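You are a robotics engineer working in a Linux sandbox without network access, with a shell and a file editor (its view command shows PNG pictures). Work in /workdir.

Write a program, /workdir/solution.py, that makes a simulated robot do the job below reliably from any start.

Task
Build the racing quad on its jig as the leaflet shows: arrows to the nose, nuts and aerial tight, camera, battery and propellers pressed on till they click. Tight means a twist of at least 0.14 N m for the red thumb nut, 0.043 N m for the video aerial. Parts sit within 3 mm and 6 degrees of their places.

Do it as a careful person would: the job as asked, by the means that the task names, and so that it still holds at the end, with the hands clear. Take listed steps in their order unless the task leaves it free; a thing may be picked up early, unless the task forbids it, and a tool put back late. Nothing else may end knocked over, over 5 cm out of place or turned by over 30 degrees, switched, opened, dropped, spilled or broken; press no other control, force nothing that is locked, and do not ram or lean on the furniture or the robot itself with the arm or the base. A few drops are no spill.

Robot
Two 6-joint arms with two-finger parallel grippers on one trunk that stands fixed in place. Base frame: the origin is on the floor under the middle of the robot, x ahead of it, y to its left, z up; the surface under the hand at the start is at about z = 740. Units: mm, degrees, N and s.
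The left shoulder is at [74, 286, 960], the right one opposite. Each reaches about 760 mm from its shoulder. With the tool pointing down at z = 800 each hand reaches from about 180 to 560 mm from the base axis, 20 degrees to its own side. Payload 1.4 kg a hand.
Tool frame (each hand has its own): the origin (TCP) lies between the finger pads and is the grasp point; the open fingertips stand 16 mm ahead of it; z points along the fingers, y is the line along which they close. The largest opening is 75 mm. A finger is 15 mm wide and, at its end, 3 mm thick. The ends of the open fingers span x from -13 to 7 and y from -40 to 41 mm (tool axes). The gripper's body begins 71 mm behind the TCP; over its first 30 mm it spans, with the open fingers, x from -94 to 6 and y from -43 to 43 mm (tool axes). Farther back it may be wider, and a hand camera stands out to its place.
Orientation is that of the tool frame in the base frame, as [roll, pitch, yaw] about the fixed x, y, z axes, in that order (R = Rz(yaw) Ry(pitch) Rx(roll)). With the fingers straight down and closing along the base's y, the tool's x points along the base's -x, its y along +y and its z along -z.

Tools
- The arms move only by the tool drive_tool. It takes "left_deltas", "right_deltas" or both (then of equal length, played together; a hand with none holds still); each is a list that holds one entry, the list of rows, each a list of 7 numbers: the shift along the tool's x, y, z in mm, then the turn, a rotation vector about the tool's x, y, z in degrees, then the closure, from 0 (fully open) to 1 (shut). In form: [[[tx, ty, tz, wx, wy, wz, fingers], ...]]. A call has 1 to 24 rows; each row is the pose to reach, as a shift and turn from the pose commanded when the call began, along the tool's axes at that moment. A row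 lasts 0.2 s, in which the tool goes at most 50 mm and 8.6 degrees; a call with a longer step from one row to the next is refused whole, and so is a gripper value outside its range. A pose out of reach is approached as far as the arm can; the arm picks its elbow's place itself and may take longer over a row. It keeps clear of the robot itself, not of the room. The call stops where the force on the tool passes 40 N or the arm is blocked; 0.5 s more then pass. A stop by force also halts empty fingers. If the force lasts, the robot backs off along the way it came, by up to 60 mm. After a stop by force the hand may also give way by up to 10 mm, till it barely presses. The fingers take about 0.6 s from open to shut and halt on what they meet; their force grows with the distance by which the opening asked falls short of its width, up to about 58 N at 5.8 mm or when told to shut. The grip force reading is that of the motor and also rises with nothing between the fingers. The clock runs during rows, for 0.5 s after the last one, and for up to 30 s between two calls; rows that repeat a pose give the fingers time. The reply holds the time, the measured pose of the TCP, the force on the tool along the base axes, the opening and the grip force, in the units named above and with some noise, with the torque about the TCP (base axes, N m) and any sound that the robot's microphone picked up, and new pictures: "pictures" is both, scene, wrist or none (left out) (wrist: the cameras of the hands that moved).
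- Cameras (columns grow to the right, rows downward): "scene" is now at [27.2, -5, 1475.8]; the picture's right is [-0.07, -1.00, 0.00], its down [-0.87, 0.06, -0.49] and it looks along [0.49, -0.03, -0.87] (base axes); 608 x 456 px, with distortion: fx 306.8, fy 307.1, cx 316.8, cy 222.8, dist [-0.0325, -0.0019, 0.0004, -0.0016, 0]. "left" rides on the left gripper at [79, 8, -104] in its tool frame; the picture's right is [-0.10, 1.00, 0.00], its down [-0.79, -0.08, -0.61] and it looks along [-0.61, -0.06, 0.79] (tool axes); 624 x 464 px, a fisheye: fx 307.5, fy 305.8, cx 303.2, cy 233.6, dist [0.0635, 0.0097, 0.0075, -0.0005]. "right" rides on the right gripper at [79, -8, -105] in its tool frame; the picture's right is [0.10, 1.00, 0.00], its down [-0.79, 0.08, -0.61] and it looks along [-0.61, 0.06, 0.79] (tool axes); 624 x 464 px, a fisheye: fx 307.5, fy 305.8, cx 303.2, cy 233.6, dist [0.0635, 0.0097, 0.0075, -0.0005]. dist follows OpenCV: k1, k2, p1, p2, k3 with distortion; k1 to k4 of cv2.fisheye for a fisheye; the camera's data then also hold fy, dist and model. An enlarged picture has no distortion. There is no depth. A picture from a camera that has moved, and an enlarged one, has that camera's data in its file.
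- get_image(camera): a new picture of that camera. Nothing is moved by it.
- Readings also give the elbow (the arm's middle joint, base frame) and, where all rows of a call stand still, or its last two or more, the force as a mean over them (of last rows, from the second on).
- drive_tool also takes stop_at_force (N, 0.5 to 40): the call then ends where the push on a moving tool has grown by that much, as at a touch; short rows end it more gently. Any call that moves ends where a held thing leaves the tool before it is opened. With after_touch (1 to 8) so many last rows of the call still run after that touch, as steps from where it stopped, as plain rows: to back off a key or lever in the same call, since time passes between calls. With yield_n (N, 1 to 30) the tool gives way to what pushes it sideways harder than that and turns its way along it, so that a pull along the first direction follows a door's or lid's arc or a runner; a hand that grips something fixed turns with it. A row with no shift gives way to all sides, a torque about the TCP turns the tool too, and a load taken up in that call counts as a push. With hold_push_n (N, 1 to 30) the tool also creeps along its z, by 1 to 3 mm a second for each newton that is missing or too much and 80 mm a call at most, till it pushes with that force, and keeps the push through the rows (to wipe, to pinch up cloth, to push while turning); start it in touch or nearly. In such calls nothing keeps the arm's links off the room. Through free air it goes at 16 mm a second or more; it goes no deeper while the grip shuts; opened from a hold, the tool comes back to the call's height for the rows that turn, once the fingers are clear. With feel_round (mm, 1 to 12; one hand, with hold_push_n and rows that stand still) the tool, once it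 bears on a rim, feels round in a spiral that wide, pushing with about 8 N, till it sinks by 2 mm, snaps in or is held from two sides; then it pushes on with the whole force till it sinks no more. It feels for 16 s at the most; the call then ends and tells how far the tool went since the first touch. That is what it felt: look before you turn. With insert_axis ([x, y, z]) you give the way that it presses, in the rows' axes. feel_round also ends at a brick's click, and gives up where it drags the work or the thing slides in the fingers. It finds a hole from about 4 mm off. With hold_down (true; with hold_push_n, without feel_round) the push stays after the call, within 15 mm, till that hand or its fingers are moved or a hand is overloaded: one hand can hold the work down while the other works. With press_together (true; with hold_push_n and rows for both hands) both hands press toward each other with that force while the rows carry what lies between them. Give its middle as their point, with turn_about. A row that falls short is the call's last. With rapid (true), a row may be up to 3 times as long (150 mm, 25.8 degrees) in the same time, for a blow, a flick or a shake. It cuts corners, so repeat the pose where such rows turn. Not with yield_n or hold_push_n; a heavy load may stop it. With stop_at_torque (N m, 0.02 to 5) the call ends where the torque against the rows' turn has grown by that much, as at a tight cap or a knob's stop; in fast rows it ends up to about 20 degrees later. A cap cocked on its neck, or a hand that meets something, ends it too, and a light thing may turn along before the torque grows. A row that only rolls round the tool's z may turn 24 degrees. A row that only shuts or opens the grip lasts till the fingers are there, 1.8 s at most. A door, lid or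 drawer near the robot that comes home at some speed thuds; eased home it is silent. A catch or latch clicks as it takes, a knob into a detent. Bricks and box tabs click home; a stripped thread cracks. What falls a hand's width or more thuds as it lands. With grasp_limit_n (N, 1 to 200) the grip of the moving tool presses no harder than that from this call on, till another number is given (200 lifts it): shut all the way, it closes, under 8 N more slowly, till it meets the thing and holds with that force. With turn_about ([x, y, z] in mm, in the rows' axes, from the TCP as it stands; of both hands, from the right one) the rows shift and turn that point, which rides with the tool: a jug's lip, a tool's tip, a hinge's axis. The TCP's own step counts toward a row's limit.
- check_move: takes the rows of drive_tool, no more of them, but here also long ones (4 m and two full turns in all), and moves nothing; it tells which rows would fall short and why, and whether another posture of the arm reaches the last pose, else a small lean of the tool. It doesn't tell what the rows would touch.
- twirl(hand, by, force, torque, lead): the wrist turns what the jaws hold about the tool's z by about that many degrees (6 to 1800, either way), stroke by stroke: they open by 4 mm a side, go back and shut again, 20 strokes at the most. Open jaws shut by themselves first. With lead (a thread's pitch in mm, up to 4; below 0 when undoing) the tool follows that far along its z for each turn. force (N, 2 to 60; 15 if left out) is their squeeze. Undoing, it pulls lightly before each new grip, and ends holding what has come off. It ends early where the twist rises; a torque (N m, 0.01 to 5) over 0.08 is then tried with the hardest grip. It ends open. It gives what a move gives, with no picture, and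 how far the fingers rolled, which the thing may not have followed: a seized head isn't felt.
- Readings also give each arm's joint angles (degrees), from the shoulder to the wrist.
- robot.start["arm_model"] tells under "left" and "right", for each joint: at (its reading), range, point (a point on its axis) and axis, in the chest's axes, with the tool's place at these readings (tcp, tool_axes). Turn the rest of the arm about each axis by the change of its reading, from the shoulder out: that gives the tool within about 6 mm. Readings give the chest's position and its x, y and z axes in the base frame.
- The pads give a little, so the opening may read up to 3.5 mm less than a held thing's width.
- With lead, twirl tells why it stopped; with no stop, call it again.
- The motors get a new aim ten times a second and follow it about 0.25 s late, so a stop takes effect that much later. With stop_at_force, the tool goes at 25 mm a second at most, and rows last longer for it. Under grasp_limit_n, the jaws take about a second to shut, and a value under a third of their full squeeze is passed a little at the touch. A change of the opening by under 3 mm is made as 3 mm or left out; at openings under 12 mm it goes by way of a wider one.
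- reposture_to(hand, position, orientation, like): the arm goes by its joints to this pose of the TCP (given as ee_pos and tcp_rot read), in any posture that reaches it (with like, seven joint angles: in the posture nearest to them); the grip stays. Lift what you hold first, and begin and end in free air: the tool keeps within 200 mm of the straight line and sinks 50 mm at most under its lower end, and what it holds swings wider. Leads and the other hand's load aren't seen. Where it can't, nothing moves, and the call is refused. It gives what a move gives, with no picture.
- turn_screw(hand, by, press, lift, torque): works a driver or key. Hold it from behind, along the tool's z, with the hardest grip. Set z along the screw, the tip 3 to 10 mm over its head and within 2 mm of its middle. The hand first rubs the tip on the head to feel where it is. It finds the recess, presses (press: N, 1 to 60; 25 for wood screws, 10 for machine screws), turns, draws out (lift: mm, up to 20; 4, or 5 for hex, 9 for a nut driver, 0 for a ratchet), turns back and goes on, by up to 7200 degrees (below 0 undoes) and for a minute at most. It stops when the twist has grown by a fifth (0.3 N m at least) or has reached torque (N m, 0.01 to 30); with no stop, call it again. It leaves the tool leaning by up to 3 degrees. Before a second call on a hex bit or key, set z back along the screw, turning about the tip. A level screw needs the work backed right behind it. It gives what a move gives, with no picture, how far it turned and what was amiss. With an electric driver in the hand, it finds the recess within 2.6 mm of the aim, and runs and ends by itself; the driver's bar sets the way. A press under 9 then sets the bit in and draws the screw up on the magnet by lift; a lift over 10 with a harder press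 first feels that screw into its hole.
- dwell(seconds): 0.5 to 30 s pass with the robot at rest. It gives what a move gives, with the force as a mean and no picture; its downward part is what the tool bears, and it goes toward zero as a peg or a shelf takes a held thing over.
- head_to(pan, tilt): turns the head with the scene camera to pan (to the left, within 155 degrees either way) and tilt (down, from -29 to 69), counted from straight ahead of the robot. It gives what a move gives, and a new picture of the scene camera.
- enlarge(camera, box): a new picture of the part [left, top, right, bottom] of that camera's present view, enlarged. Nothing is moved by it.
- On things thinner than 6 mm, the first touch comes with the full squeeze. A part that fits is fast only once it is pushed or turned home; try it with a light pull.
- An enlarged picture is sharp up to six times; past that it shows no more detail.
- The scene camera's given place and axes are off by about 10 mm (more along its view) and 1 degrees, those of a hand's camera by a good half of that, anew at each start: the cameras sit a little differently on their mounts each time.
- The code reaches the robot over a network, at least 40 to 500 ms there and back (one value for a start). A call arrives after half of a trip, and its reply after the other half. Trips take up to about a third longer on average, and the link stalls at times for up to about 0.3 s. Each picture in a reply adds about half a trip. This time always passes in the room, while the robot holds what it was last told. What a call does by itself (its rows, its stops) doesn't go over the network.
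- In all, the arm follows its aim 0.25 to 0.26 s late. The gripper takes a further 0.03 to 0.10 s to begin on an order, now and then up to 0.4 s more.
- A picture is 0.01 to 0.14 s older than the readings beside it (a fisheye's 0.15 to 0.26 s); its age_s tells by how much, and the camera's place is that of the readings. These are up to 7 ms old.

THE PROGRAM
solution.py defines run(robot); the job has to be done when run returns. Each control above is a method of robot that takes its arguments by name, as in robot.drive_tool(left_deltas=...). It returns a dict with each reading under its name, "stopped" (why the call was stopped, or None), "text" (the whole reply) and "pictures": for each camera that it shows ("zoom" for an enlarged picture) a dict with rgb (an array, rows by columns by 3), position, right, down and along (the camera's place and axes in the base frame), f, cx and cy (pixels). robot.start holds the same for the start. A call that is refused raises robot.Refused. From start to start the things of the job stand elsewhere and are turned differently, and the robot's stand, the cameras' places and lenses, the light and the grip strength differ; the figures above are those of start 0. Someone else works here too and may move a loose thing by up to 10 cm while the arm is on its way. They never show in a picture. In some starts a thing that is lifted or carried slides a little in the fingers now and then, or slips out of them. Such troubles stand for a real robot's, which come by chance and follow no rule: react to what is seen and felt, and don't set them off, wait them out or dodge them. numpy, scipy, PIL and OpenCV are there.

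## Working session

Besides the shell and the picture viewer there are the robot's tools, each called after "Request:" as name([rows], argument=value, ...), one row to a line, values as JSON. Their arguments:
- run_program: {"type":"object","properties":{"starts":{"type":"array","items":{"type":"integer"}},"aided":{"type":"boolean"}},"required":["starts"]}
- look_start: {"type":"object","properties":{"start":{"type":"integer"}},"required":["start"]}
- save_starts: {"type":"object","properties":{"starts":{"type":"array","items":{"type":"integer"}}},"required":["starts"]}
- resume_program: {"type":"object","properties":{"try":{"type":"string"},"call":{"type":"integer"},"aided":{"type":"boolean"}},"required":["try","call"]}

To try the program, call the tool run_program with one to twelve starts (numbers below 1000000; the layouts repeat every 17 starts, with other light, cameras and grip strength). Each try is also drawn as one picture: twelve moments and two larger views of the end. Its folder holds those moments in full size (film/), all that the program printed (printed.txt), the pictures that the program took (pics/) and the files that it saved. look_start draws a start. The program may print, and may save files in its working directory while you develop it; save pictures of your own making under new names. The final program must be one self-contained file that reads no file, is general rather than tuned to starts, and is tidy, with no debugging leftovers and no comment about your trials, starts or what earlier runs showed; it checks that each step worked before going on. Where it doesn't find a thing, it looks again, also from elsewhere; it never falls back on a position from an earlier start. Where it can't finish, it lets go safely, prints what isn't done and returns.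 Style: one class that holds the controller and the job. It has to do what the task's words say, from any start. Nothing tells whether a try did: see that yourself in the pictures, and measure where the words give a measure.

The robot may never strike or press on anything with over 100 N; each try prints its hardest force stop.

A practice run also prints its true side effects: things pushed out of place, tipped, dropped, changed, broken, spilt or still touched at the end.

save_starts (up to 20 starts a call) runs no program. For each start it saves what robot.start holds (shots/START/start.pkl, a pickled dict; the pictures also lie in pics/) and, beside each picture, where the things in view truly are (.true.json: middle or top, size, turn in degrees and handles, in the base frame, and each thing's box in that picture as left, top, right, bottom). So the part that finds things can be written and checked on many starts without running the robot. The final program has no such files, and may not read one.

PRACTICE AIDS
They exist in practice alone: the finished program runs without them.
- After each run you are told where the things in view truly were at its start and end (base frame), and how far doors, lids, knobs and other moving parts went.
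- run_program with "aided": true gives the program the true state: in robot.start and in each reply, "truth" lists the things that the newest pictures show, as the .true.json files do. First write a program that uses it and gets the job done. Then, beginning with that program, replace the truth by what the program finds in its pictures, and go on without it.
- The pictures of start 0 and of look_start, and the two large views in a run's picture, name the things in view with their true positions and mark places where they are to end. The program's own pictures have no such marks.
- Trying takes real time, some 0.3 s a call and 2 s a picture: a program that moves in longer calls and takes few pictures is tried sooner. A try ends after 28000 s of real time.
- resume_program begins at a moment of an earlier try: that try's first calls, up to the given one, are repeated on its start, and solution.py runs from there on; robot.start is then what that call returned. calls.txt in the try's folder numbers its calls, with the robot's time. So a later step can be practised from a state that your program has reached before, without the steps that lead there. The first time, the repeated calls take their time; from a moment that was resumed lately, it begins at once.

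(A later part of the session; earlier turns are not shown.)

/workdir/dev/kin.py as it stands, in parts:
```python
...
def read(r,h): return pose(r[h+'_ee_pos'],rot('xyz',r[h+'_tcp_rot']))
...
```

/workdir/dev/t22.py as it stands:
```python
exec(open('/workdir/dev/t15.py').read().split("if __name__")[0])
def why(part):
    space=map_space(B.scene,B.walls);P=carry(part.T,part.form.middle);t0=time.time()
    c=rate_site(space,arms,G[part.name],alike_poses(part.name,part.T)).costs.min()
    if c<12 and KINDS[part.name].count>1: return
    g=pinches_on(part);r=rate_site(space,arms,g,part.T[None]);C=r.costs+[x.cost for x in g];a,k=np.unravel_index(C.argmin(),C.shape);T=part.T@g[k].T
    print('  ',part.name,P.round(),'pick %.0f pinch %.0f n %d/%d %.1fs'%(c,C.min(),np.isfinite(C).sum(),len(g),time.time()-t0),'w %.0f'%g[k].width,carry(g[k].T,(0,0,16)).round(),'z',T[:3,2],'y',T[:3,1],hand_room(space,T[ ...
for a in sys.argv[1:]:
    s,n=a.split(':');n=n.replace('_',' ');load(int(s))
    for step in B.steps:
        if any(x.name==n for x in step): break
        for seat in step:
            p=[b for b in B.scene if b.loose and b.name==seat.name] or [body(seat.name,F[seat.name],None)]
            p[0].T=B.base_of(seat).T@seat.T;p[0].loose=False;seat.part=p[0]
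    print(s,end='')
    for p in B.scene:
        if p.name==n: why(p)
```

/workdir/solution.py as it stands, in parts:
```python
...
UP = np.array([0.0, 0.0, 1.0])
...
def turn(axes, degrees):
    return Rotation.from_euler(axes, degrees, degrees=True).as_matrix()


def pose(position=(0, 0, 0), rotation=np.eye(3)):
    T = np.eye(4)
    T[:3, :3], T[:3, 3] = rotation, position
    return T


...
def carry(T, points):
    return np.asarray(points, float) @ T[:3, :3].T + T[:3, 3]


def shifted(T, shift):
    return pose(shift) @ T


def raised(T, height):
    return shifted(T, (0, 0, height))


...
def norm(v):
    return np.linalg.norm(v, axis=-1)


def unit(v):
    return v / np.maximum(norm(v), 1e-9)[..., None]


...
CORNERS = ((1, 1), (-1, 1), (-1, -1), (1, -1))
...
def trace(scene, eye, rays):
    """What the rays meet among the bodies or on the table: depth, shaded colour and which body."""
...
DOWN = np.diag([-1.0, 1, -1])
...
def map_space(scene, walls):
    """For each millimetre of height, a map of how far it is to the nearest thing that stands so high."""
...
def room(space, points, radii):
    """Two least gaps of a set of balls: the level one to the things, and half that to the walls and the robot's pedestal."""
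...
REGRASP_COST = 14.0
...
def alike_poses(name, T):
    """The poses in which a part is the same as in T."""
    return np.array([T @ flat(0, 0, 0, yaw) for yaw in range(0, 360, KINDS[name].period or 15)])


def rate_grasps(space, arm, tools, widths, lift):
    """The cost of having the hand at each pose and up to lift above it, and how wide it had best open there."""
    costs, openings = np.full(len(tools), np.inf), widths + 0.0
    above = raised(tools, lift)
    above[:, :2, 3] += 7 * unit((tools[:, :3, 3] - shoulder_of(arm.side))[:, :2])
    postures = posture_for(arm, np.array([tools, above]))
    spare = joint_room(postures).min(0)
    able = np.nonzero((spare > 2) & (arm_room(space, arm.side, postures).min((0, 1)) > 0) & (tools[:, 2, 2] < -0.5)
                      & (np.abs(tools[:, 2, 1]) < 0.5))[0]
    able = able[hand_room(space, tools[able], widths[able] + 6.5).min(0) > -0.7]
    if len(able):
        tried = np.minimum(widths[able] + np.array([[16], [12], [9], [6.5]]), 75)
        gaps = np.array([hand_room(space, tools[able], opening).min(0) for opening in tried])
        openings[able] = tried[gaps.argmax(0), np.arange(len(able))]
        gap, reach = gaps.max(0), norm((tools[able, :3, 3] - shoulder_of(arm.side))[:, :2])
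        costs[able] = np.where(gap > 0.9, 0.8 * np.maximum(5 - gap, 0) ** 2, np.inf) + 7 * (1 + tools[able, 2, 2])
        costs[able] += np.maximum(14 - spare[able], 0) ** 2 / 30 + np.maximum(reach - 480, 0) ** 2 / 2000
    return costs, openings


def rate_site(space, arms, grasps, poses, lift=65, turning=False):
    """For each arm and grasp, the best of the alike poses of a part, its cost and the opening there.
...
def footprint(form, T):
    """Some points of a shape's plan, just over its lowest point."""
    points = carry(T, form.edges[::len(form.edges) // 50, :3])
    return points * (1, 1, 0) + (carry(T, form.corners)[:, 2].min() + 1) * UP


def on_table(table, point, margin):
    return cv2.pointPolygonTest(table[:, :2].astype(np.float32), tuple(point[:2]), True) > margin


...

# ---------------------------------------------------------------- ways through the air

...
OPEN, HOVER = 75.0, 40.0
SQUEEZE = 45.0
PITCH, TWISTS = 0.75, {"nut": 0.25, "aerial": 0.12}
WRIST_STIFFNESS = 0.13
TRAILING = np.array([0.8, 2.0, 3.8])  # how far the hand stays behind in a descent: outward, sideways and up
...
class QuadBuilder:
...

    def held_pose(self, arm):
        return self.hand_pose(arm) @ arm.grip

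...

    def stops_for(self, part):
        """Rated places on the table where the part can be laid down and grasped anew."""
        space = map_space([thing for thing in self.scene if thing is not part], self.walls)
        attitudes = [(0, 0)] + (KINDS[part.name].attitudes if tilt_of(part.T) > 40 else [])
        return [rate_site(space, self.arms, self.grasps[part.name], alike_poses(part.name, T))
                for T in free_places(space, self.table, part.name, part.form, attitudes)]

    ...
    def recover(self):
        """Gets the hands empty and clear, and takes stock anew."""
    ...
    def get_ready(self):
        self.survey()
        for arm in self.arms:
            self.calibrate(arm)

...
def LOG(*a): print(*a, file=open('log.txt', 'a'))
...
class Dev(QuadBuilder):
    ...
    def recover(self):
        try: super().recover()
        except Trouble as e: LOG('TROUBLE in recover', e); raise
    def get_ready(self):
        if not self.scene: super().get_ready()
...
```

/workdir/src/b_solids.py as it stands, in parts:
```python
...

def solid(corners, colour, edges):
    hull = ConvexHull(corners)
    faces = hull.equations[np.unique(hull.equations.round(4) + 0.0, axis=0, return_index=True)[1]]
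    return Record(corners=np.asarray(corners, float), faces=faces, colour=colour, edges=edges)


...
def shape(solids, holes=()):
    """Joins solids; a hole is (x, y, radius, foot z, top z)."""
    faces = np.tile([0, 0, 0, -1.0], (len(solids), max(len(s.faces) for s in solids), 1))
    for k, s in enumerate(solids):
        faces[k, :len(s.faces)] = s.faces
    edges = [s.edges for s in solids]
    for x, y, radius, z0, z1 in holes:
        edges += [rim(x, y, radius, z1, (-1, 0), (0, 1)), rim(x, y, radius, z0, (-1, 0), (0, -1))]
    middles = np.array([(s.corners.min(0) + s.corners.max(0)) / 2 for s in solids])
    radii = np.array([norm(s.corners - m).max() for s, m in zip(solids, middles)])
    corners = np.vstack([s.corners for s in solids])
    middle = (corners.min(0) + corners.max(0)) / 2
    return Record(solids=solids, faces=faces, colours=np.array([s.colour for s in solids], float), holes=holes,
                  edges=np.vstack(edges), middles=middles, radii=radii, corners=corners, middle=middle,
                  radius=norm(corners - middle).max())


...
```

View /workdir/v/a.png

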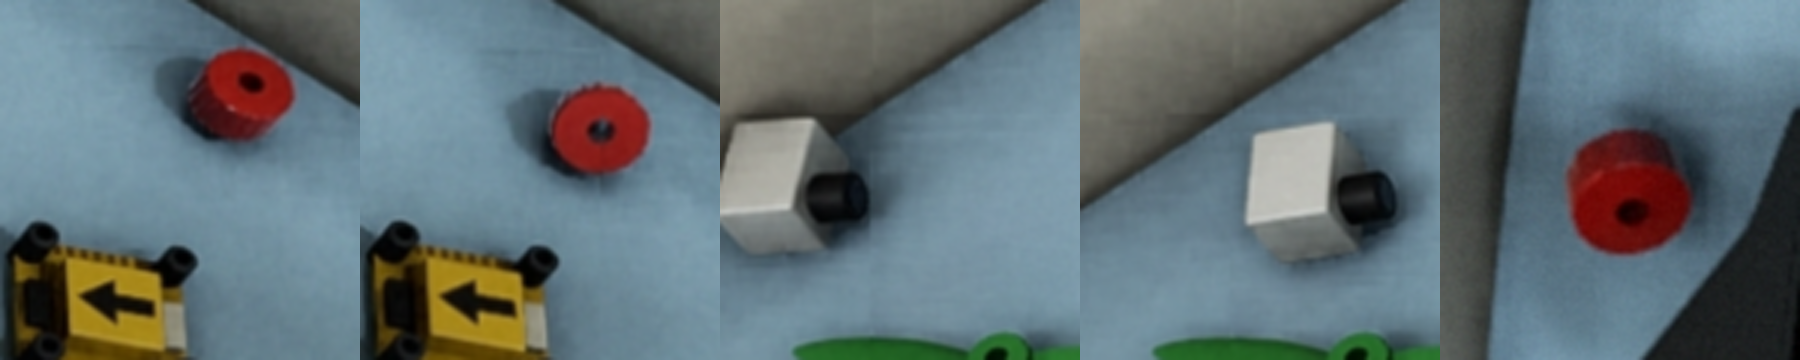

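```bash
cd /workdir; ./ed <<'E'
old=open('/workdir/runs/026_start2/solution.py').read()
cut=lambda a,b: old[old.index(a):old.index(b)]
sub('a_','faces=faces, colour=colour, edges=edges)','faces=faces, colour=colour, edges=edges, volume=hull.volume)') if 0 else None
sub('b_','faces=faces, colour=colour, edges=edges)','faces=faces, colour=colour, edges=edges, volume=hull.volume)') if 'def solid(' in open('/workdir/src/b_solids.py').read() else sub('a_','faces=faces, colour=colour, edges=edges)','faces=faces, colour=colour, edges=edges, volume=hull.volume)')
sub('b_','radius=norm(corners - middle).max())','radius=norm(corners - middle).max(), centre=np.average(middles, 0, [s.volume for s in solids]))')
sub('g_p','# ---------------------------------------------------------------- ways through','''def touches_on(part):
    """Poses of the shut hand whose fingertips bear on a part's top, over its centre."""
    spot = carry(part.T, part.form.centre)
    eye = spot + 20000 * UP
    rays = unit(spot + 3 * np.c_[CORNERS, np.zeros(4)] - eye)
    spot[2] = eye[2] + (rays[:, 2] * trace([part], eye, rays)[0]).max()
    return np.array([pose(spot, turn("z", yaw) @ DOWN @ turn("yx", (-pitch, lean))) @ pose((-6 * np.sign(pitch), 0, -16))
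                     for yaw in range(0, 360, 15) for pitch in (0, 20, -20, 35, -35, 45) for lean in (0, 15, -15, 30, -30, 42, -42)])


def best_drag(space, others, table, arms, grasps, part):
    """The best way to drag a part, under shut fingertips, to where it is easily grasped.
    They bear on it behind its centre, so that it doesn't tip."""
    touches, foot = touches_on(part), footprint(part.form, part.T)
    fitness = [rate_grasps(space, arm, raised(touches, 3.5), np.zeros(len(touches)), 65)[0] for arm in arms]
    handicaps = np.array([grasp.cost if grasp.firm else REGRASP_COST for grasp in grasps])
    best = Record(cost=np.inf)
    for bearing in range(0, 360, 20):
        shifts = np.arange(0, 141, 7)[:, None] * turn("z", bearing)[:, 0]
        gaps = room(others, foot + shifts[:, None], 0)
        crowding = np.cumsum(np.maximum(np.minimum(gaps[:, :1], 3) - gaps, 0).sum(0))
        for k in (6, 10, 15, 20):
            place = shifted(part.T, shifts[k])
            cost = crowding[k] + k / 4 + np.maximum(15 - gaps[:, k].min(), 0)
            if cost > min(best.cost, 40) or not on_table(table, carry(place, part.form.middle), 20 + part.form.radius / 2):
                continue
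            cost += (rate_site(others, arms, grasps, alike_poses(part.name, place)).costs + handicaps).min()
            for arm, order in zip(arms, np.argsort(fitness)):
                tools = shifted(touches[order[:30]], -shifts[1] / 2)
                costs = np.max([rate_grasps(others if j else space, arm, shifted(tools, shifts[j] + 3.5 * UP), np.zeros(30), 55)[0]
                                for j in (0, k // 3, 2 * k // 3, k)], 0)
                if cost + costs.min() < best.cost:
                    best = Record(cost=cost + costs.min(), arm=arm, part=part, tool=tools[costs.argmin()], shift=shifts[k])
    return best


# ---------------------------------------------------------------- ways through''',
'(np.abs(tools[:, 2, 1]) < 0.5)','(np.abs(tools[:, 2, 1]) * np.sign(widths) < 0.5)',
'[6.5]]), 75)','[6.5]]) * np.sign(widths[able]), 75)','widths[able] + 6.5).min','widths[able]).min',
'''open there."""''','''open there.
    At width 0 the fingers stay shut."""''')
sub('h_','    def held_pose(self',cut('    def drag(self','    def held_pose(self')+'    def held_pose(self',
'    def stops_for(self',cut('    def plan_drag(self','    def stops_for(self')+'    def stops_for(self',
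'SQUEEZE = 45.0\n','SQUEEZE = 45.0\nBEARING = 10.0  # how far the command lies under what the fingertips bear on\n')
E
cat > dev/extra.py <<'E'
def experiment(b):
    b.get_ready()
    for _ in range(3):
      P=[]
      for p in b.scene:
        if p.loose and p.name in ('camera','green propeller','nut','yellow board','red board'):
            c=rate_site(map_space(b.scene,b.walls),b.arms,b.grasps[p.name],alike_poses(p.name,p.T)).costs.min()
            if c>30: P.append(p)
      for p in P:
        d=b.plan_drag(p);LOG('DRAG',p.name,p.T[:3,3],d.cost,*((d.shift,d.tool[:3,2],d.tool[:3,1]) if d.cost<999 else ()))
        if d.cost>999: continue
        try: b.drag(d)
        except Trouble as e: LOG(e);b.recover()
        break
E
git -C /workdir status >/dev/null 2>&1; python dev/fake.py 4; sed -i 's/^    g=pinches_on(part)/    d=B.plan_drag(part);print("drag %.0f"%d.cost,end=" ");g=pinches_on(part)/' dev/t22.py;  python dev/t22.py 1:red_board 2:camera 7:green_propeller 9:yellow_board 9:green_propeller 13:red_board 14:nut 15:green_propeller | cut -c1-100
```

```text
4 calls 471 rows 4378 33.13956618309021
1drag 5    red board [ 587. -366.  746.] pick inf pinch 33 n 1/13248 2.1s w 8 [ 15. -15.   6.] z [ 0
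2drag 19    camera [514. 513. 750.] pick inf pinch inf n 0/3888 1.4s w 19 [-0. -0. 13.] z [-0. -0. -
7drag 6    green propeller [505. 377. 745.] pick inf pinch inf n 0/3240 1.1s w 14 [-0.  0.  5.] z [-
9drag 2    yellow board [202. -85. 746.] pick inf pinch 23 n 12/13464 2.3s w 7 [ 15. -15.   6.] z [-
9drag 2    green propeller [372. 386. 745.] pick inf pinch 33 n 1/3240 1.6s w 14 [0. 0. 5.] z [-0.17
13drag 5    red board [ 592. -360.  746.] pick inf pinch 38 n 1/13176 2.2s w 8 [-15. -15.   6.] z [ 
14drag 3    nut [ 524. -493.  747.] pick inf pinch 26 n 5/2736 2.0s w 20 [ 1. -1.  6.] z [ 0.28 -0.1
15drag 6    green propeller [585. 475. 745.] pick inf pinch inf n 0/3240 2.1s w 14 [0. 0. 5.] z [ 0.
```

```bash
cd /workdir && wc -l src/*.py dev/hook.py && cat dev/extra.py && cat mk.sh && cat dev/cfg.json
```

```text
    85 src/a_geometry.py
   162 src/b_solids.py
   126 src/c_parts.py
    15 src/c_robot.py
   287 src/d_vision.py
   118 src/e_arm.py
   235 src/f_finding.py
   307 src/g_planning.py
    23 src/g_steps.py
   565 src/h_builder.py
   104 dev/hook.py
  2027 total
def experiment(b):
    b.get_ready()
    for _ in range(3):
      P=[]
      for p in b.scene:
        if p.loose and p.name in ('camera','green propeller','nut','yellow board','red board'):
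            c=rate_site(map_space(b.scene,b.walls),b.arms,b.grasps[p.name],alike_poses(p.name,p.T)).costs.min()
            if c>30: P.append(p)
      for p in P:
        d=b.plan_drag(p);LOG('DRAG',p.name,p.T[:3,3],d.cost,*((d.shift,d.tool[:3,2],d.tool[:3,1]) if d.cost<999 else ()))
        if d.cost>999: continue
        try: b.drag(d)
        except Trouble as e: LOG(e);b.recover()
        break
#!/bin/bash
cd /workdir; if [ "$1" = final ]; then cat src/*.py > solution.py; else cat src/*.py dev/hook.py > solution.py; fi; python -c "import ast;ast.parse(open('solution.py').read())"
{}
```

```bash
cd /workdir && cat src/h_builder.py
```

```text
# ---------------------------------------------------------------- the controller and the job

OPEN, HOVER = 75.0, 40.0
SQUEEZE = 45.0
BEARING = 10.0  # how far the command lies under what the fingertips bear on
PITCH, TWISTS = 0.75, {"nut": 0.25, "aerial": 0.12}
WRIST_STIFFNESS = 0.13
TRAILING = np.array([0.8, 2.0, 3.8])  # how far the hand stays behind in a descent: outward, sideways and up


class Trouble(Exception):
    """A step didn't work; it can be tried anew."""


class QuadBuilder:
    def __init__(self, robot):
        self.robot = robot
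        self.forms, self.grasps, self.steps = make_forms(), make_grasps(), make_steps()
        self.scene, self.walls, self.table, self.jig, self.leaflet = [], [], None, None, None
        self.upset, self.sounds = False, ""
        self.arms = [self.make_arm(side, robot.start) for side in SIDES]

    @staticmethod
    def make_arm(side, start):
        """An arm's state; its aim is the reading at which it should come to rest under the present command."""
        read = pose(start[side + "_ee_pos"], turn("xyz", start[side + "_tcp_rot"]))
        lens = {key: value for key, value in start["pictures"][side].items() if key != "rgb"}
        mount = inverse(read) @ camera_pose(lens)
        return Record(side=side, read=read, aim=read, lens=lens, given_mount=mount, mount=mount, opening=OPEN, gap=OPEN,
                      errors=0 * ERROR_SIZES, doubt=np.diag(ERROR_SIZES ** 2), last_look=posture_of(side, read),
                      held=None, grip=None, first_grip=None, width=0.0, parked=False)

    # ------------------------------------------------------------ moving

    def note(self, reply):
        for arm in self.arms:
            arm.read = pose(reply[arm.side + "_ee_pos"], turn("xyz", reply[arm.side + "_tcp_rot"]))
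            arm.gap = reply[arm.side + "_opening"]
        self.sounds += "".join(line for line in reply["text"].splitlines() if line.startswith("heard"))
        return reply

    def drive(self, arm, poses, openings=None, **options):
        """Commands the poses one after the other, a row each; gives the last reply."""
        openings = np.broadcast_to(arm.opening if openings is None else openings, len(poses))
        arm.parked = False
        for k in range(0, len(poses), 24):
            rows = [[*step_of(inverse(arm.aim) @ T).tolist(), float(np.clip(1 - opening / OPEN, 0, 1))]
                    for T, opening in zip(poses[k:k + 24], openings[k:])]
            reply = self.note(self.robot.drive_tool(**{arm.side + "_deltas": [rows]}, **options))
            arm.aim, arm.opening = (arm.read if reply["stopped"] else poses[k + len(rows) - 1]), openings[k + len(rows) - 1]
            if arm.held and arm.gap < arm.width - 6:
                part, arm.held = arm.held, None
                self.scene = [thing for thing in self.scene if thing is not part]
                raise Trouble(f"the {part.name} slipped out of the fingers")
            if reply["stopped"]:
                break
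        return reply

    def drive_freely(self, arm, poses, opening=None):
        stopped = self.drive(arm, poses, opening)["stopped"]
        if stopped:
            raise Trouble(f"the {arm.side} arm was stopped: {stopped}")

    def follow(self, arm, poses, opening=None, stride=40.0):
        """Goes through the poses in free air."""
        rows = [arm.aim]
        for before, T in zip([arm.aim, *poses], poses):
            if len(line(rows[-1], T, stride)) > 1 and before is not rows[-1]:
                rows += line(rows[-1], before, stride)
                rows[-1] = before
        rows += line(rows[-1], poses[-1], stride)
        self.drive_freely(arm, rows[1:], opening)

    def hand_pose(self, arm):
        return true_tool(arm, arm.read, arm.errors)

    def set_opening(self, arm, opening, **options):
        """Moves the fingers, with the hand at ease where it is."""
        return self.drive(arm, [pose(arm.read[:3, 3], arm.aim[:3, :3])], opening, **options)

    def rise(self, arm, height):
        start = pose(self.hand_pose(arm)[:3, 3], true_tool(arm, arm.aim, arm.errors)[:3, :3])
        way = [within_reach(arm, T) if k > 0 else T for k, T in enumerate(line(start, raised(start, height + TRAILING[2]), 10))]
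        self.follow(arm, list(command_for(arm, np.array(way))), stride=11)

    @staticmethod
    def around(arm, T, offsets):
        """The commands for T with these offsets: outward from the shoulder, towards the other arm and up."""
        out = unit((T[:3, 3] - shoulder_of(arm.side)) * (1, 1, 0))
        axes = np.array([out, SIDES[arm.side] * np.cross(out, UP), UP])
        return list(command_for(arm, np.array([shifted(T, offset @ axes) for offset in np.array(offsets)])))

    def descend(self, arm, T, height, beyond=0.0):
        """Brings the hand down to T, or beyond it, at a steady pace and after a small swing.
        In this way the joints' friction and play always act alike, and the path can be repeated."""
        heights = np.r_[np.linspace(height, 0, int(height / 3.2) + 1), -np.linspace(0, beyond, int(beyond / 2.5) + 1)[1:]]
        sides = np.interp(heights, [0, height - 12, height], [0, 1, 7])
        path = [(6, 8, height + 3), (-4, 8, height + 6), *np.c_[0 * sides, sides, heights]]
        rows = self.around(arm, T, path - TRAILING)
        lead = line(arm.aim, raised(arm.aim, max(0, rows[0][2, 3] - arm.aim[2, 3])), 16)
        self.drive_freely(arm, lead[:-1] + line(lead[-1], rows[0], 25) + rows[1:])
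        return arm.read[:3, 3] - command_for(arm, T)[:3, 3]

    def hover(self, arm, T, height=24):
        """Descends to T in free air, and takes up by how much the hand misses it."""
        miss = self.descend(arm, T, height)
        arm.aim = shifted(arm.aim, miss)

    def travel(self, arm, T, opening=None):
        """Takes the hand, with what it holds, through the air to T."""
        load = carry(arm.grip, arm.held.form.edges[::5, :3]) if arm.held else []
        space = map_space([thing for thing in self.scene if thing is not arm.held], self.walls)
        way = way_between(space, arm, true_tool(arm, arm.aim, arm.errors), T, opening or arm.gap, load)
        if way is None:
            raise Trouble("no free way was found")
        self.follow(arm, list(links_of(arm.side, way)[0]), opening, 25 if arm.held else 40)

    def park(self, arm):
        if arm.parked:
            return
        goal = park_posture(arm.side)
        if self.scene:
            self.travel(arm, true_tool(arm, links_of(arm.side, goal)[0], arm.errors))
        else:
            self.follow(arm, list(links_of(arm.side, np.linspace(posture_of(arm.side, arm.aim), goal, 40))[0]))
        arm.parked = True

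    def take_turn(self, arm):
        """Clears the bench for this arm."""
        for other in self.arms:
            if other is not arm:
                self.park(other)

    # ------------------------------------------------------------ looking with the head

    def enlarged(self, camera, low, high):
        return self.robot.enlarge(camera=camera, box=[int(v) for v in (*low, *high)])["pictures"]["zoom"]

    def view_table(self, pan, tilt):
        """A sharp view of the whole table from the head, with the table's tone and outline in it."""
        for arm in self.arms:
            self.park(arm)
        lens = self.robot.head_to(pan=pan, tilt=tilt)["pictures"]["scene"]
        size = np.array(lens["rgb"].shape[1::-1])
        wide = make_view(self.enlarged("scene", (0, 0), size))
        table = table_tone(wide)
        outline = outline_of(table_patch(wide, table))
        uv = (outline - wide.centre) / wide.f * lens["f"] + (lens["cx"], lens["cy"])
        low, high, tile = np.maximum(uv.min(0) - 4, 0), np.minimum(uv.max(0) + 4, size), lens["f"] * np.array([0.495, 0.371])
        columns, rows = [np.linspace(a, b - t, int((b - a) / (t - 3)) + 1) for a, b, t in zip(low, high, tile)]
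        view = make_view(stitch([self.enlarged("scene", (x, y), (x, y) + tile) for y in rows for x in columns]))
        view.table, view.outline = table, pixels(view, on_plane(wide, outline, TABLE_Z))
        label_colours(view, table)
        view.on_table = cv2.erode(inside(view, on_plane(view, view.outline, TABLE_Z)), np.ones((9, 9))) > 0
        view.on_table |= ~np.isin(view.labels, nearest_colour(tone([WHITE, GREY, BLACK, WOOD])))
        return view

    def find_fixtures(self, view):
        """Finds the jig, the stands and the walls; from then on, all places count from the jig."""
        scene = []
        for name in WOODEN:
            take_stock(view, self.forms, scene, [name])
            if not scene or scene[-1].name != name:
                raise Trouble(f"the {name} was not found")
            view.spread = spread_of(7, 12, 1, 1)
            fit([view], scene, scene, 8)
            view.spread = None
        best_twin(view, scene[0], scene)
        for thing in scene:
            settle(thing, thing.T, level_spread(thing.T, 2.5, 0.15, 0.15, 2.5))
        self.scene, self.jig, self.table = scene, scene[0], on_plane(view, view.outline, TABLE_Z)
        settle(self.jig, flat(*self.jig.T[:2, 3], TABLE_Z, yaw_of(self.jig.T)), None)
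        self.leaflet = find_leaflet(view, table_patch(view, view.table), self.forms["leaflet"])
        self.walls = [(middle, normal, np.inf) for middle, normal in long_edges(self.table) if 0.3 < normal[0] < 0.9]
        self.walls.append((self.leaflet.T[:3, 3], self.leaflet.T[:3, :3] @ turn("y", LEAFLET_LEAN)[:, 0], 210))

    def recognise(self, view):
        """Lays the view on what is known, and forgets the loose parts that are no longer where they were."""
        view.spread = spread_of(7, 12, 1, 1)
        if not find_bearings(view, self.scene, 60):
            raise Trouble("the head's camera did not find its bearings")
        view.spread = None
        self.scene = [thing for thing in self.scene if not thing.loose or (thing.score > SEEN and rate(view, thing) > 0.8)]
        for thing in self.scene:
            take_pixels(view, thing)
            thing.T = thing.prior

    def survey(self, pan=0, tilt=58):
        """Looks the table over with the head's camera, and finds the loose parts."""
        view = self.view_table(pan, tilt)
        if self.jig:
            self.recognise(view)
        else:
            self.find_fixtures(view)
        view.labels[cv2.dilate(inside(view, carry(self.leaflet.T, self.leaflet.form.corners)), np.ones((3, 25))) > 0] = TAKEN
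        known = len(self.scene)
        take_stock(view, self.forms, self.scene, KINDS)
        for thing in self.scene[known:]:
            leaning = np.abs(thing.T[2, :3]).max() < 0.9995
            settle(thing, thing.T, level_spread(thing.T, 3, *((2.5, 2.5) if leaning else (0.15, 0.15)), 2.5))
            thing.loose = True

    # ------------------------------------------------------------ looking with a hand

    def zoom(self, arm, points):
        """A view from the hand's camera that takes in these points."""
        local = carry(inverse(true_camera(arm, arm.read, arm.errors)), points)
        angles = np.arctan2(norm(local[:, :2]), local[:, 2])[:, None]
        centre = np.array([arm.lens["cx"], arm.lens["cy"]])
        uv = (centre + arm.lens["f"] * angles * (1 + 0.06 * angles ** 2) * unit(local[:, :2])).clip((70, 0), (550, 460))
        half = np.clip((uv.max(0) - uv.min(0)).max() / 2 + 15, 100, 225)
        middle = np.clip((uv.max(0) + uv.min(0)) / 2, half, (620 - half, 460 - half))
        picture = self.enlarged(arm.side, middle - half, middle + half)
        arm.read = camera_pose(picture) @ inverse(arm.given_mount)
        view = make_view(picture, *expect_camera(arm, arm.read))
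        view.riders = [(body("hand", hand_shape(arm.gap), None), inverse(arm.mount))]
        return view

    def find_fingers(self, arm):
        """Measures where the hand's camera sits, from the fingers in its picture."""
        hand = body("hand", hand_shape(arm.gap), self.hand_pose(arm))
        view = self.zoom(arm, carry(hand.T, hand.form.edges[:, :3]))
        hand.T, view.riders, tried = view.T @ inverse(arm.mount), [], []
        for depth in (0, -5, 5, -10, 10):
            view.T = view.prior @ pose((0, 0, depth))
            view.spread = spread_of(5, 8, 0.6, 0.6)
            lock_on(view, [hand], [], 39)
            fit([view], [hand], [], 14)
            tried.append((hand.score, inverse(hand.T) @ view.T))
        score, mount = max(tried, key=lambda trial: trial[0])
        if score < 0.5:
            raise Trouble(f"the {arm.side} fingers were not made out")
        arm.mount = mount

    def look(self, arm, points, target=None):
        """Fits the camera, the things in view and the part in the hand to a new picture around the points."""
        view = self.zoom(arm, points)
        others = [thing for thing in self.scene if thing is not arm.held]
        for thing in others:
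            thing.T, thing.score, thing.sought = thing.prior, 0.0, 0
        if arm.held:
            self.fit_held(arm, view, others)
        things = [thing for thing in others if in_frame(view, pixels(view, carry(thing.T, thing.form.edges[::20, :3]))).any()]
        distance = norm(np.mean(points, 0) - view.T[:3, 3])
        doubt = np.sqrt(np.trace(view.spread[:3, :3]) + np.radians(distance) ** 2 * np.trace(view.spread[3:, 3:]))
        if not find_bearings(view, things, int(np.clip((1.5 * doubt + 3) * view.f / distance, 16, 120))):
            raise Trouble("the hand's camera did not find its bearings")
        learn_errors(arm, view)
        if target and target.score < 0.55:
            found = seek(view, target, others, target.spread + level_spread(target.T, 3, 0.3, 0.3, 3), 10)
            if found.score > target.score + 0.04:
                target.T, target.score, target.doubt = found.T, found.score, found.doubt
        for thing in things:
            if thing.loose and thing.score > (SEEN if thing is target else 0.55):
                settle(thing, thing.T, thing.doubt + level_spread(thing.T, 0.6, 0.1, 0.1, 0.6))
            elif thing.score < SEEN or thing.loose:
                thing.T = thing.prior
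        return view

    def fit_held(self, arm, view, others):
        """Measures how the part sits in the fingers, where it may have slid."""
        part, hand = arm.held, view.T @ inverse(arm.mount)
        settle(part, hand @ arm.first_grip, None)
        found = seek(view, part, others, spread_within(arm.first_grip, (0.7, 0.3, 0.7, 0.7, 1.5, 0.7)), 1)
        slid = seek(view, part, others, spread_within(arm.first_grip, (2.5, 0.4, 2.5, 1, 6, 1)), 3 if found.score > 0.6 else 12)
        if slid.score > found.score + 0.06:
            found, arm.first_grip = slid, inverse(hand) @ slid.T
        part.T, part.score, part.sought, arm.grip = found.T, found.score, found.sought, inverse(hand) @ found.T
        view.riders.append((part, inverse(arm.mount) @ arm.grip))

    def calibrate(self, arm):
        """Learns the arm's errors from some looks at the jig."""
        self.park(arm)
        self.find_fingers(arm)
        self.take_turn(arm)
        middle = self.jig.T[:3, 3]
        out = unit((middle - shoulder_of(arm.side)) * (1, 1, 0))
        bearing = np.degrees(np.arctan2(out[1], out[0]))
        for height, roll in (170, 0), (130, 45 * SIDES[arm.side]):
            place = middle + height * UP - max(30, norm((middle - shoulder_of(arm.side))[:2]) - 440) * out
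            self.travel(arm, pose(place, turn("z", bearing + roll) @ DOWN @ turn("y", -10)))
            self.look(arm, carry(self.jig.T, 1.3 * self.jig.form.corners))

    # ------------------------------------------------------------ handling a part

    @staticmethod
    def surroundings(T, form, margin):
        """Points around a part, for a picture to take in."""
        return (carry(T, form.corners)[:, None] + margin * np.c_[CORNERS, np.zeros(4)]).reshape(-1, 3)

    def pick(self, move):
        """Takes the part as planned and lifts it."""
        arm, part, grasp = move.arm, move.part, move.grasp
        self.take_turn(arm)
        relative = inverse(part.T) @ move.start @ grasp.T
        self.travel(arm, raised(part.T @ relative, HOVER + 20), move.opening)
        self.hover(arm, raised(part.T @ relative, HOVER))
        self.look(arm, self.surroundings(part.T, part.form, 45), part)
        for _ in range(4):
            if part.score < SEEN:
                raise Trouble(f"the {part.name} is not where it was")
            trailed = self.descend(arm, part.T @ relative, HOVER)
            arm.aim = shifted(arm.aim, np.clip(trailed, -2, 2))
            self.look(arm, self.surroundings(part.T, part.form, 10), part)
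            miss = inverse(part.T @ relative) @ self.hand_pose(arm)
            if part.score > SEEN and norm(miss[:3, 3] * (1, 0.7, 1)) < 1.6:
                break
        if part.score < SEEN or norm(miss[:3, 3]) > 3.5:
            raise Trouble(f"the fingers did not get round the {part.name}")
        self.set_opening(arm, 0, grasp_limit_n=SQUEEZE)
        miss = inverse(part.T @ relative) @ self.hand_pose(arm)
        if not -4.5 < arm.gap - grasp.width < 2:
            self.set_opening(arm, move.opening)
            raise Trouble(f"the {part.name} was not grasped")
        arm.held, arm.width = part, arm.gap
        arm.grip = arm.first_grip = pose_of(step_of(inverse(miss)) * (1, 0, 1, 0, 1, 0)) @ inverse(grasp.T)
        self.rise(arm, HOVER)

    def drag(self, move):
        """Draws the part over the table with the fingertips on its top, and finds it anew."""
        arm, part = move.arm, move.part
        self.take_turn(arm)
        middle = carry(part.T, part.form.middle)
        self.travel(arm, raised(move.tool, HOVER + 20), 0)
        self.hover(arm, raised(move.tool, HOVER))
        self.look(arm, self.surroundings(part.T, part.form, 45), part)
        if part.score < SEEN:
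            raise Trouble(f"the {part.name} is not where it was")
        tool = shifted(move.tool, carry(part.T, part.form.middle) - middle)
        self.descend(arm, tool, HOVER, BEARING)
        tool = raised(tool, -BEARING - TRAILING[2])
        self.drive_freely(arm, list(command_for(arm, np.array(line(tool, shifted(tool, move.shift + 8 * unit(move.shift)), 6)))))
        self.scene = [thing for thing in self.scene if thing is not part]
        self.rise(arm, HOVER)
        self.survey()

    def held_pose(self, arm):
        return self.hand_pose(arm) @ arm.grip

    def line_up(self, arm, goal, height, margin=12):
        """Holds the part that high over its goal, which is a function as it follows the looks."""
        part = arm.held
        self.travel(arm, raised(goal() @ inverse(arm.grip), height + 25))
        for _ in range(4):
            self.hover(arm, raised(goal() @ inverse(arm.grip), height))
            self.look(arm, np.vstack([self.surroundings(raised(goal(), h), part.form, margin) for h in (height, 0)]))
            miss = step_of(inverse(raised(goal(), height)) @ self.held_pose(arm))
            if norm(miss[:3]) < 3 and norm(miss[3:]) < 2:
                return
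        raise Trouble(f"the {part.name} could not be lined up")

    def insert(self, arm, goal, entry):
        """Lowers the part onto its guides and, if it gets on, wiggles it down them."""
        tool = goal @ inverse(arm.grip)
        self.descend(arm, raised(tool, entry + 1), 24, beyond=11)
        if self.held_pose(arm)[2, 3] - goal[2, 3] < entry - 4:
            heights = np.linspace(min(entry - 12, 0), -4, 4) if entry < 16 else np.linspace(entry - 12, -4, int(entry / 3))
            sways = np.linspace(4, 0, len(heights)) * 1j ** np.arange(len(heights))
            self.drive_freely(arm, self.around(arm, tool, np.c_[sways.real, sways.imag, heights]))

    def let_go(self, arm, opening):
        arm.held = None
        self.set_opening(arm, opening)

    def lay_down(self, move):
        """Puts the part on the table."""
        arm, part = move.arm, move.part
        self.line_up(arm, lambda: move.goal, 12, 150)
        self.descend(arm, raised(move.goal @ inverse(arm.grip), -1), 24)
        place = shifted(move.goal, (self.held_pose(arm) - move.goal)[:3, 3] * (1, 1, 0))
        self.let_go(arm, move.release)
        settle(part, place, level_spread(place, 2, 0.15, 0.15, 3))
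        self.rise(arm, HOVER)

    def put(self, move):
        """Puts the part on its seat and makes it fast."""
        arm, part, seat = move.arm, move.part, move.seat
        base = self.base_of(seat)
        relative = inverse(base.T) @ move.goal
        self.line_up(arm, lambda: base.T @ relative, seat.entry + 7)
        self.sounds, allowance = "", np.zeros(3)
        for attempt in range(9):
            self.insert(arm, shifted(base.T @ relative, allowance), seat.entry)
            self.look(arm, self.surroundings(base.T @ relative, part.form, 15))
            if self.is_on(arm, seat, base.T @ relative):
                break
            trial = 0.45 * attempt * turn("z", 137 * attempt)[0]
            allowance = allowance + 0.8 * (trial - (self.held_pose(arm) - base.T @ relative)[:3, 3].clip(-3, 3)) * (1, 1, 0)
        else:
            raise Trouble(f"the {part.name} did not go on")
        self.fasten(move, base.T @ relative)
        self.let_go(arm, move.release)
        part.loose, seat.part = False, part
        settle(part, base.T @ relative, spread_of(0.3, 0.3, 0.3, 1))
        self.rise(arm, 35)
        self.look(arm, self.surroundings(part.T, part.form, 25))
        settle(part, part.T, part.spread)

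    def is_on(self, arm, seat, goal):
        miss = step_of(inverse(goal) @ self.held_pose(arm))
        return norm(miss[:2]) < 2 and miss[2] < (seat.entry - 2 if seat.fastening else 2.5)

    def fasten(self, move, goal):
        if move.seat.fastening == "click":
            self.click(move.arm, move.part)
        elif move.seat.fastening == "thread":
            self.screw(move, goal)

    def swing(self, arm, goal, grasp, start, end, stride):
        """The commands that turn the grasp about the goal's axis from one angle to another."""
        angles = np.linspace(start, end, int(abs(end - start) / stride) + 2)
        return list(command_for(arm, np.array([goal @ flat(0, 0, 0, angle) @ grasp.T for angle in angles])))

    def stroke(self, arm, goal, grasp, start, end, **options):
        """Turns the part clockwise; tells if that was stopped, and else how many degrees the hand stays behind."""
        rows = self.swing(arm, raised(goal, -2), grasp, start, end, 8.1)
        stopped = self.drive(arm, line(arm.aim, rows[0], 40) + rows[1:] + rows[-1:], **options)["stopped"]
        return stopped, step_of(arm.read @ inverse(arm.aim))[5]

    def grip_anew(self, arm, goal, grasp, angle):
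        """Lets go of a part on its thread, turns back above it and takes it again."""
        self.set_opening(arm, grasp.width + 10)
        rows = self.swing(arm, raised(goal, 26), grasp, angle, 0, 17)
        self.drive(arm, [raised(arm.aim, 14), rows[0], *rows], rapid=True)
        for _ in range(4):
            trailed = self.descend(arm, goal @ grasp.T, 24)
            arm.aim = shifted(arm.aim, np.clip(trailed, -2.5, 2.5))
            if norm(trailed) < 2.5:
                break
        self.set_opening(arm, 0, grasp_limit_n=SQUEEZE)

    def screw(self, move, goal):
        """Turns the part down its thread, stroke by stroke, till it is tight."""
        arm, part, grasp = move.arm, move.part, move.grasp
        height, angle, turned, careful, free_lags = self.held_pose(arm)[2, 3] - goal[2, 3], 0.0, 0.0, False, []
        arm.held = None
        while turned < 9 * 360:
            place = raised(goal, max(0.0, height - PITCH * turned / 360))
            if angle < 6 - move.stroke or arm.gap < grasp.width - 5:
                self.grip_anew(arm, place, grasp, angle)
                angle = 0.0
            end = max(angle - 8 if careful else -180, -move.stroke)
            stopped, lag = self.stroke(arm, place, grasp, angle, end, **({} if careful else {"stop_at_torque": 0.4 * TWISTS[part.name]}))
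            if stopped:
                end = yaw_of(inverse(goal) @ self.hand_pose(arm) @ inverse(grasp.T))
            elif turned < 720:
                free_lags.append(lag)
            twist = 0 if stopped else WRIST_STIFFNESS * (lag - np.median(free_lags or 1))
            if twist > TWISTS[part.name]:
                return
            angle, turned, careful = end, turned + angle - end, stopped or twist > 0.3 * TWISTS[part.name]
        raise Trouble(f"the {part.name} did not get tight")

    def press(self, arm, force):
        """Pushes straight down till the force is reached, and eases off again."""
        start = arm.aim
        if not self.drive(arm, [raised(start, -5 * k) for k in range(1, 25)], stop_at_force=force)["stopped"]:
            self.follow(arm, [start])

    def click(self, arm, part):
        for force in (22, 29, 35):
            if "snap" not in self.sounds:
                self.press(arm, force)
        if "snap" not in self.sounds:
            raise Trouble(f"the {part.name} did not click")

    # ------------------------------------------------------------ planning

    def base_of(self, seat):
        return seat.base.part if seat.base else self.jig

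    def plan(self, seats):
        """The next move towards filling one of the seats."""
        places = [self.base_of(seat).T @ seat.T for seat in seats]
        space = map_space(self.scene + [body(s.name, self.forms[s.name], T) for s, T in zip(seats, places)], self.walls)
        goals = [rate_site(space, self.arms, self.grasps[s.name], alike_poses(s.name, T), s.entry + 38, s.fastening == "thread")
                 for s, T in zip(seats, places)]
        parts = [part for part in self.scene if part.loose and part.name in [seat.name for seat in seats]]
        starts = [rate_site(space, self.arms, self.grasps[part.name], alike_poses(part.name, part.T)) for part in parts]
        best = Record(cost=np.inf)
        for by_stops in (False, True):
            for part, start in zip(parts, starts):
                if by_stops and (best.cost < REGRASP_COST + 6 or not np.isfinite(start.costs).any()):
                    continue
                stops = self.stops_for(part) if by_stops else ()
                for seat, goal, place in zip(seats, goals, places):
                    if seat.name == part.name:
                        move = first_move(self.arms, self.grasps[part.name], start, goal, stops)
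                        move.part, move.seat = part, seat
                        move.cost += (max(T[0, 3] for T in places) - place[0, 3]) / 25
                        best = min(best, move, key=lambda m: m.cost)
        if not np.isfinite(best.cost):
            raise Trouble(f"no way was found to move the {seats[0].name}")
        return best

    def plan_drag(self, part):
        space = map_space(self.scene, self.walls)
        others = map_space([thing for thing in self.scene if thing is not part], self.walls)
        return best_drag(space, others, self.table, self.arms, self.grasps[part.name], part)

    def stops_for(self, part):
        """Rated places on the table where the part can be laid down and grasped anew."""
        space = map_space([thing for thing in self.scene if thing is not part], self.walls)
        attitudes = [(0, 0)] + (KINDS[part.name].attitudes if tilt_of(part.T) > 40 else [])
        return [rate_site(space, self.arms, self.grasps[part.name], alike_poses(part.name, T))
                for T in free_places(space, self.table, part.name, part.form, attitudes)]

    # ------------------------------------------------------------ the job

    def do_move(self, seats):
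        move = self.plan(seats)
        self.pick(move)
        if move.final:
            self.put(move)
        else:
            self.lay_down(move)

    def set_aside(self, arm):
        """Lays whatever the hand holds on a free spot of the table."""
        part = arm.held
        space = map_space([thing for thing in self.scene if thing is not part], self.walls)
        places = free_places(space, self.table, part.name, part.form, [(0, 0)] + KINDS[part.name].attitudes)
        grasp = Record(T=inverse(arm.grip), width=arm.width + 1)
        site = rate_site(space, [arm], [grasp], np.vstack([alike_poses(part.name, T) for T in places]))
        if not np.isfinite(site.costs[0, 0]):
            raise Trouble(f"no place was found to lay the {part.name} down")
        self.lay_down(Record(arm=arm, part=part, goal=site.poses[0, 0], release=site.openings[0, 0]))

    def recover(self):
        """Gets the hands empty and clear, and takes stock anew."""
        for arm in self.arms:
            if not arm.parked:
                self.rise(arm, 30)
            if arm.held:
                self.set_aside(arm)
        self.survey()

    def do_step(self, step):
        troubles = 0
        while any(seat.part is None for seat in step):
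            try:
                if self.upset:
                    self.recover()
                self.upset = False
                self.do_move([seat for seat in step if seat.part is None])
            except Trouble:
                troubles, self.upset = troubles + 1, True
                if troubles > 3:
                    raise

    def get_ready(self):
        self.survey()
        for arm in self.arms:
            self.calibrate(arm)

    def run(self):
        self.get_ready()
        for step in self.steps:
            self.do_step(step)


def run(robot):
    QuadBuilder(robot).run()
```

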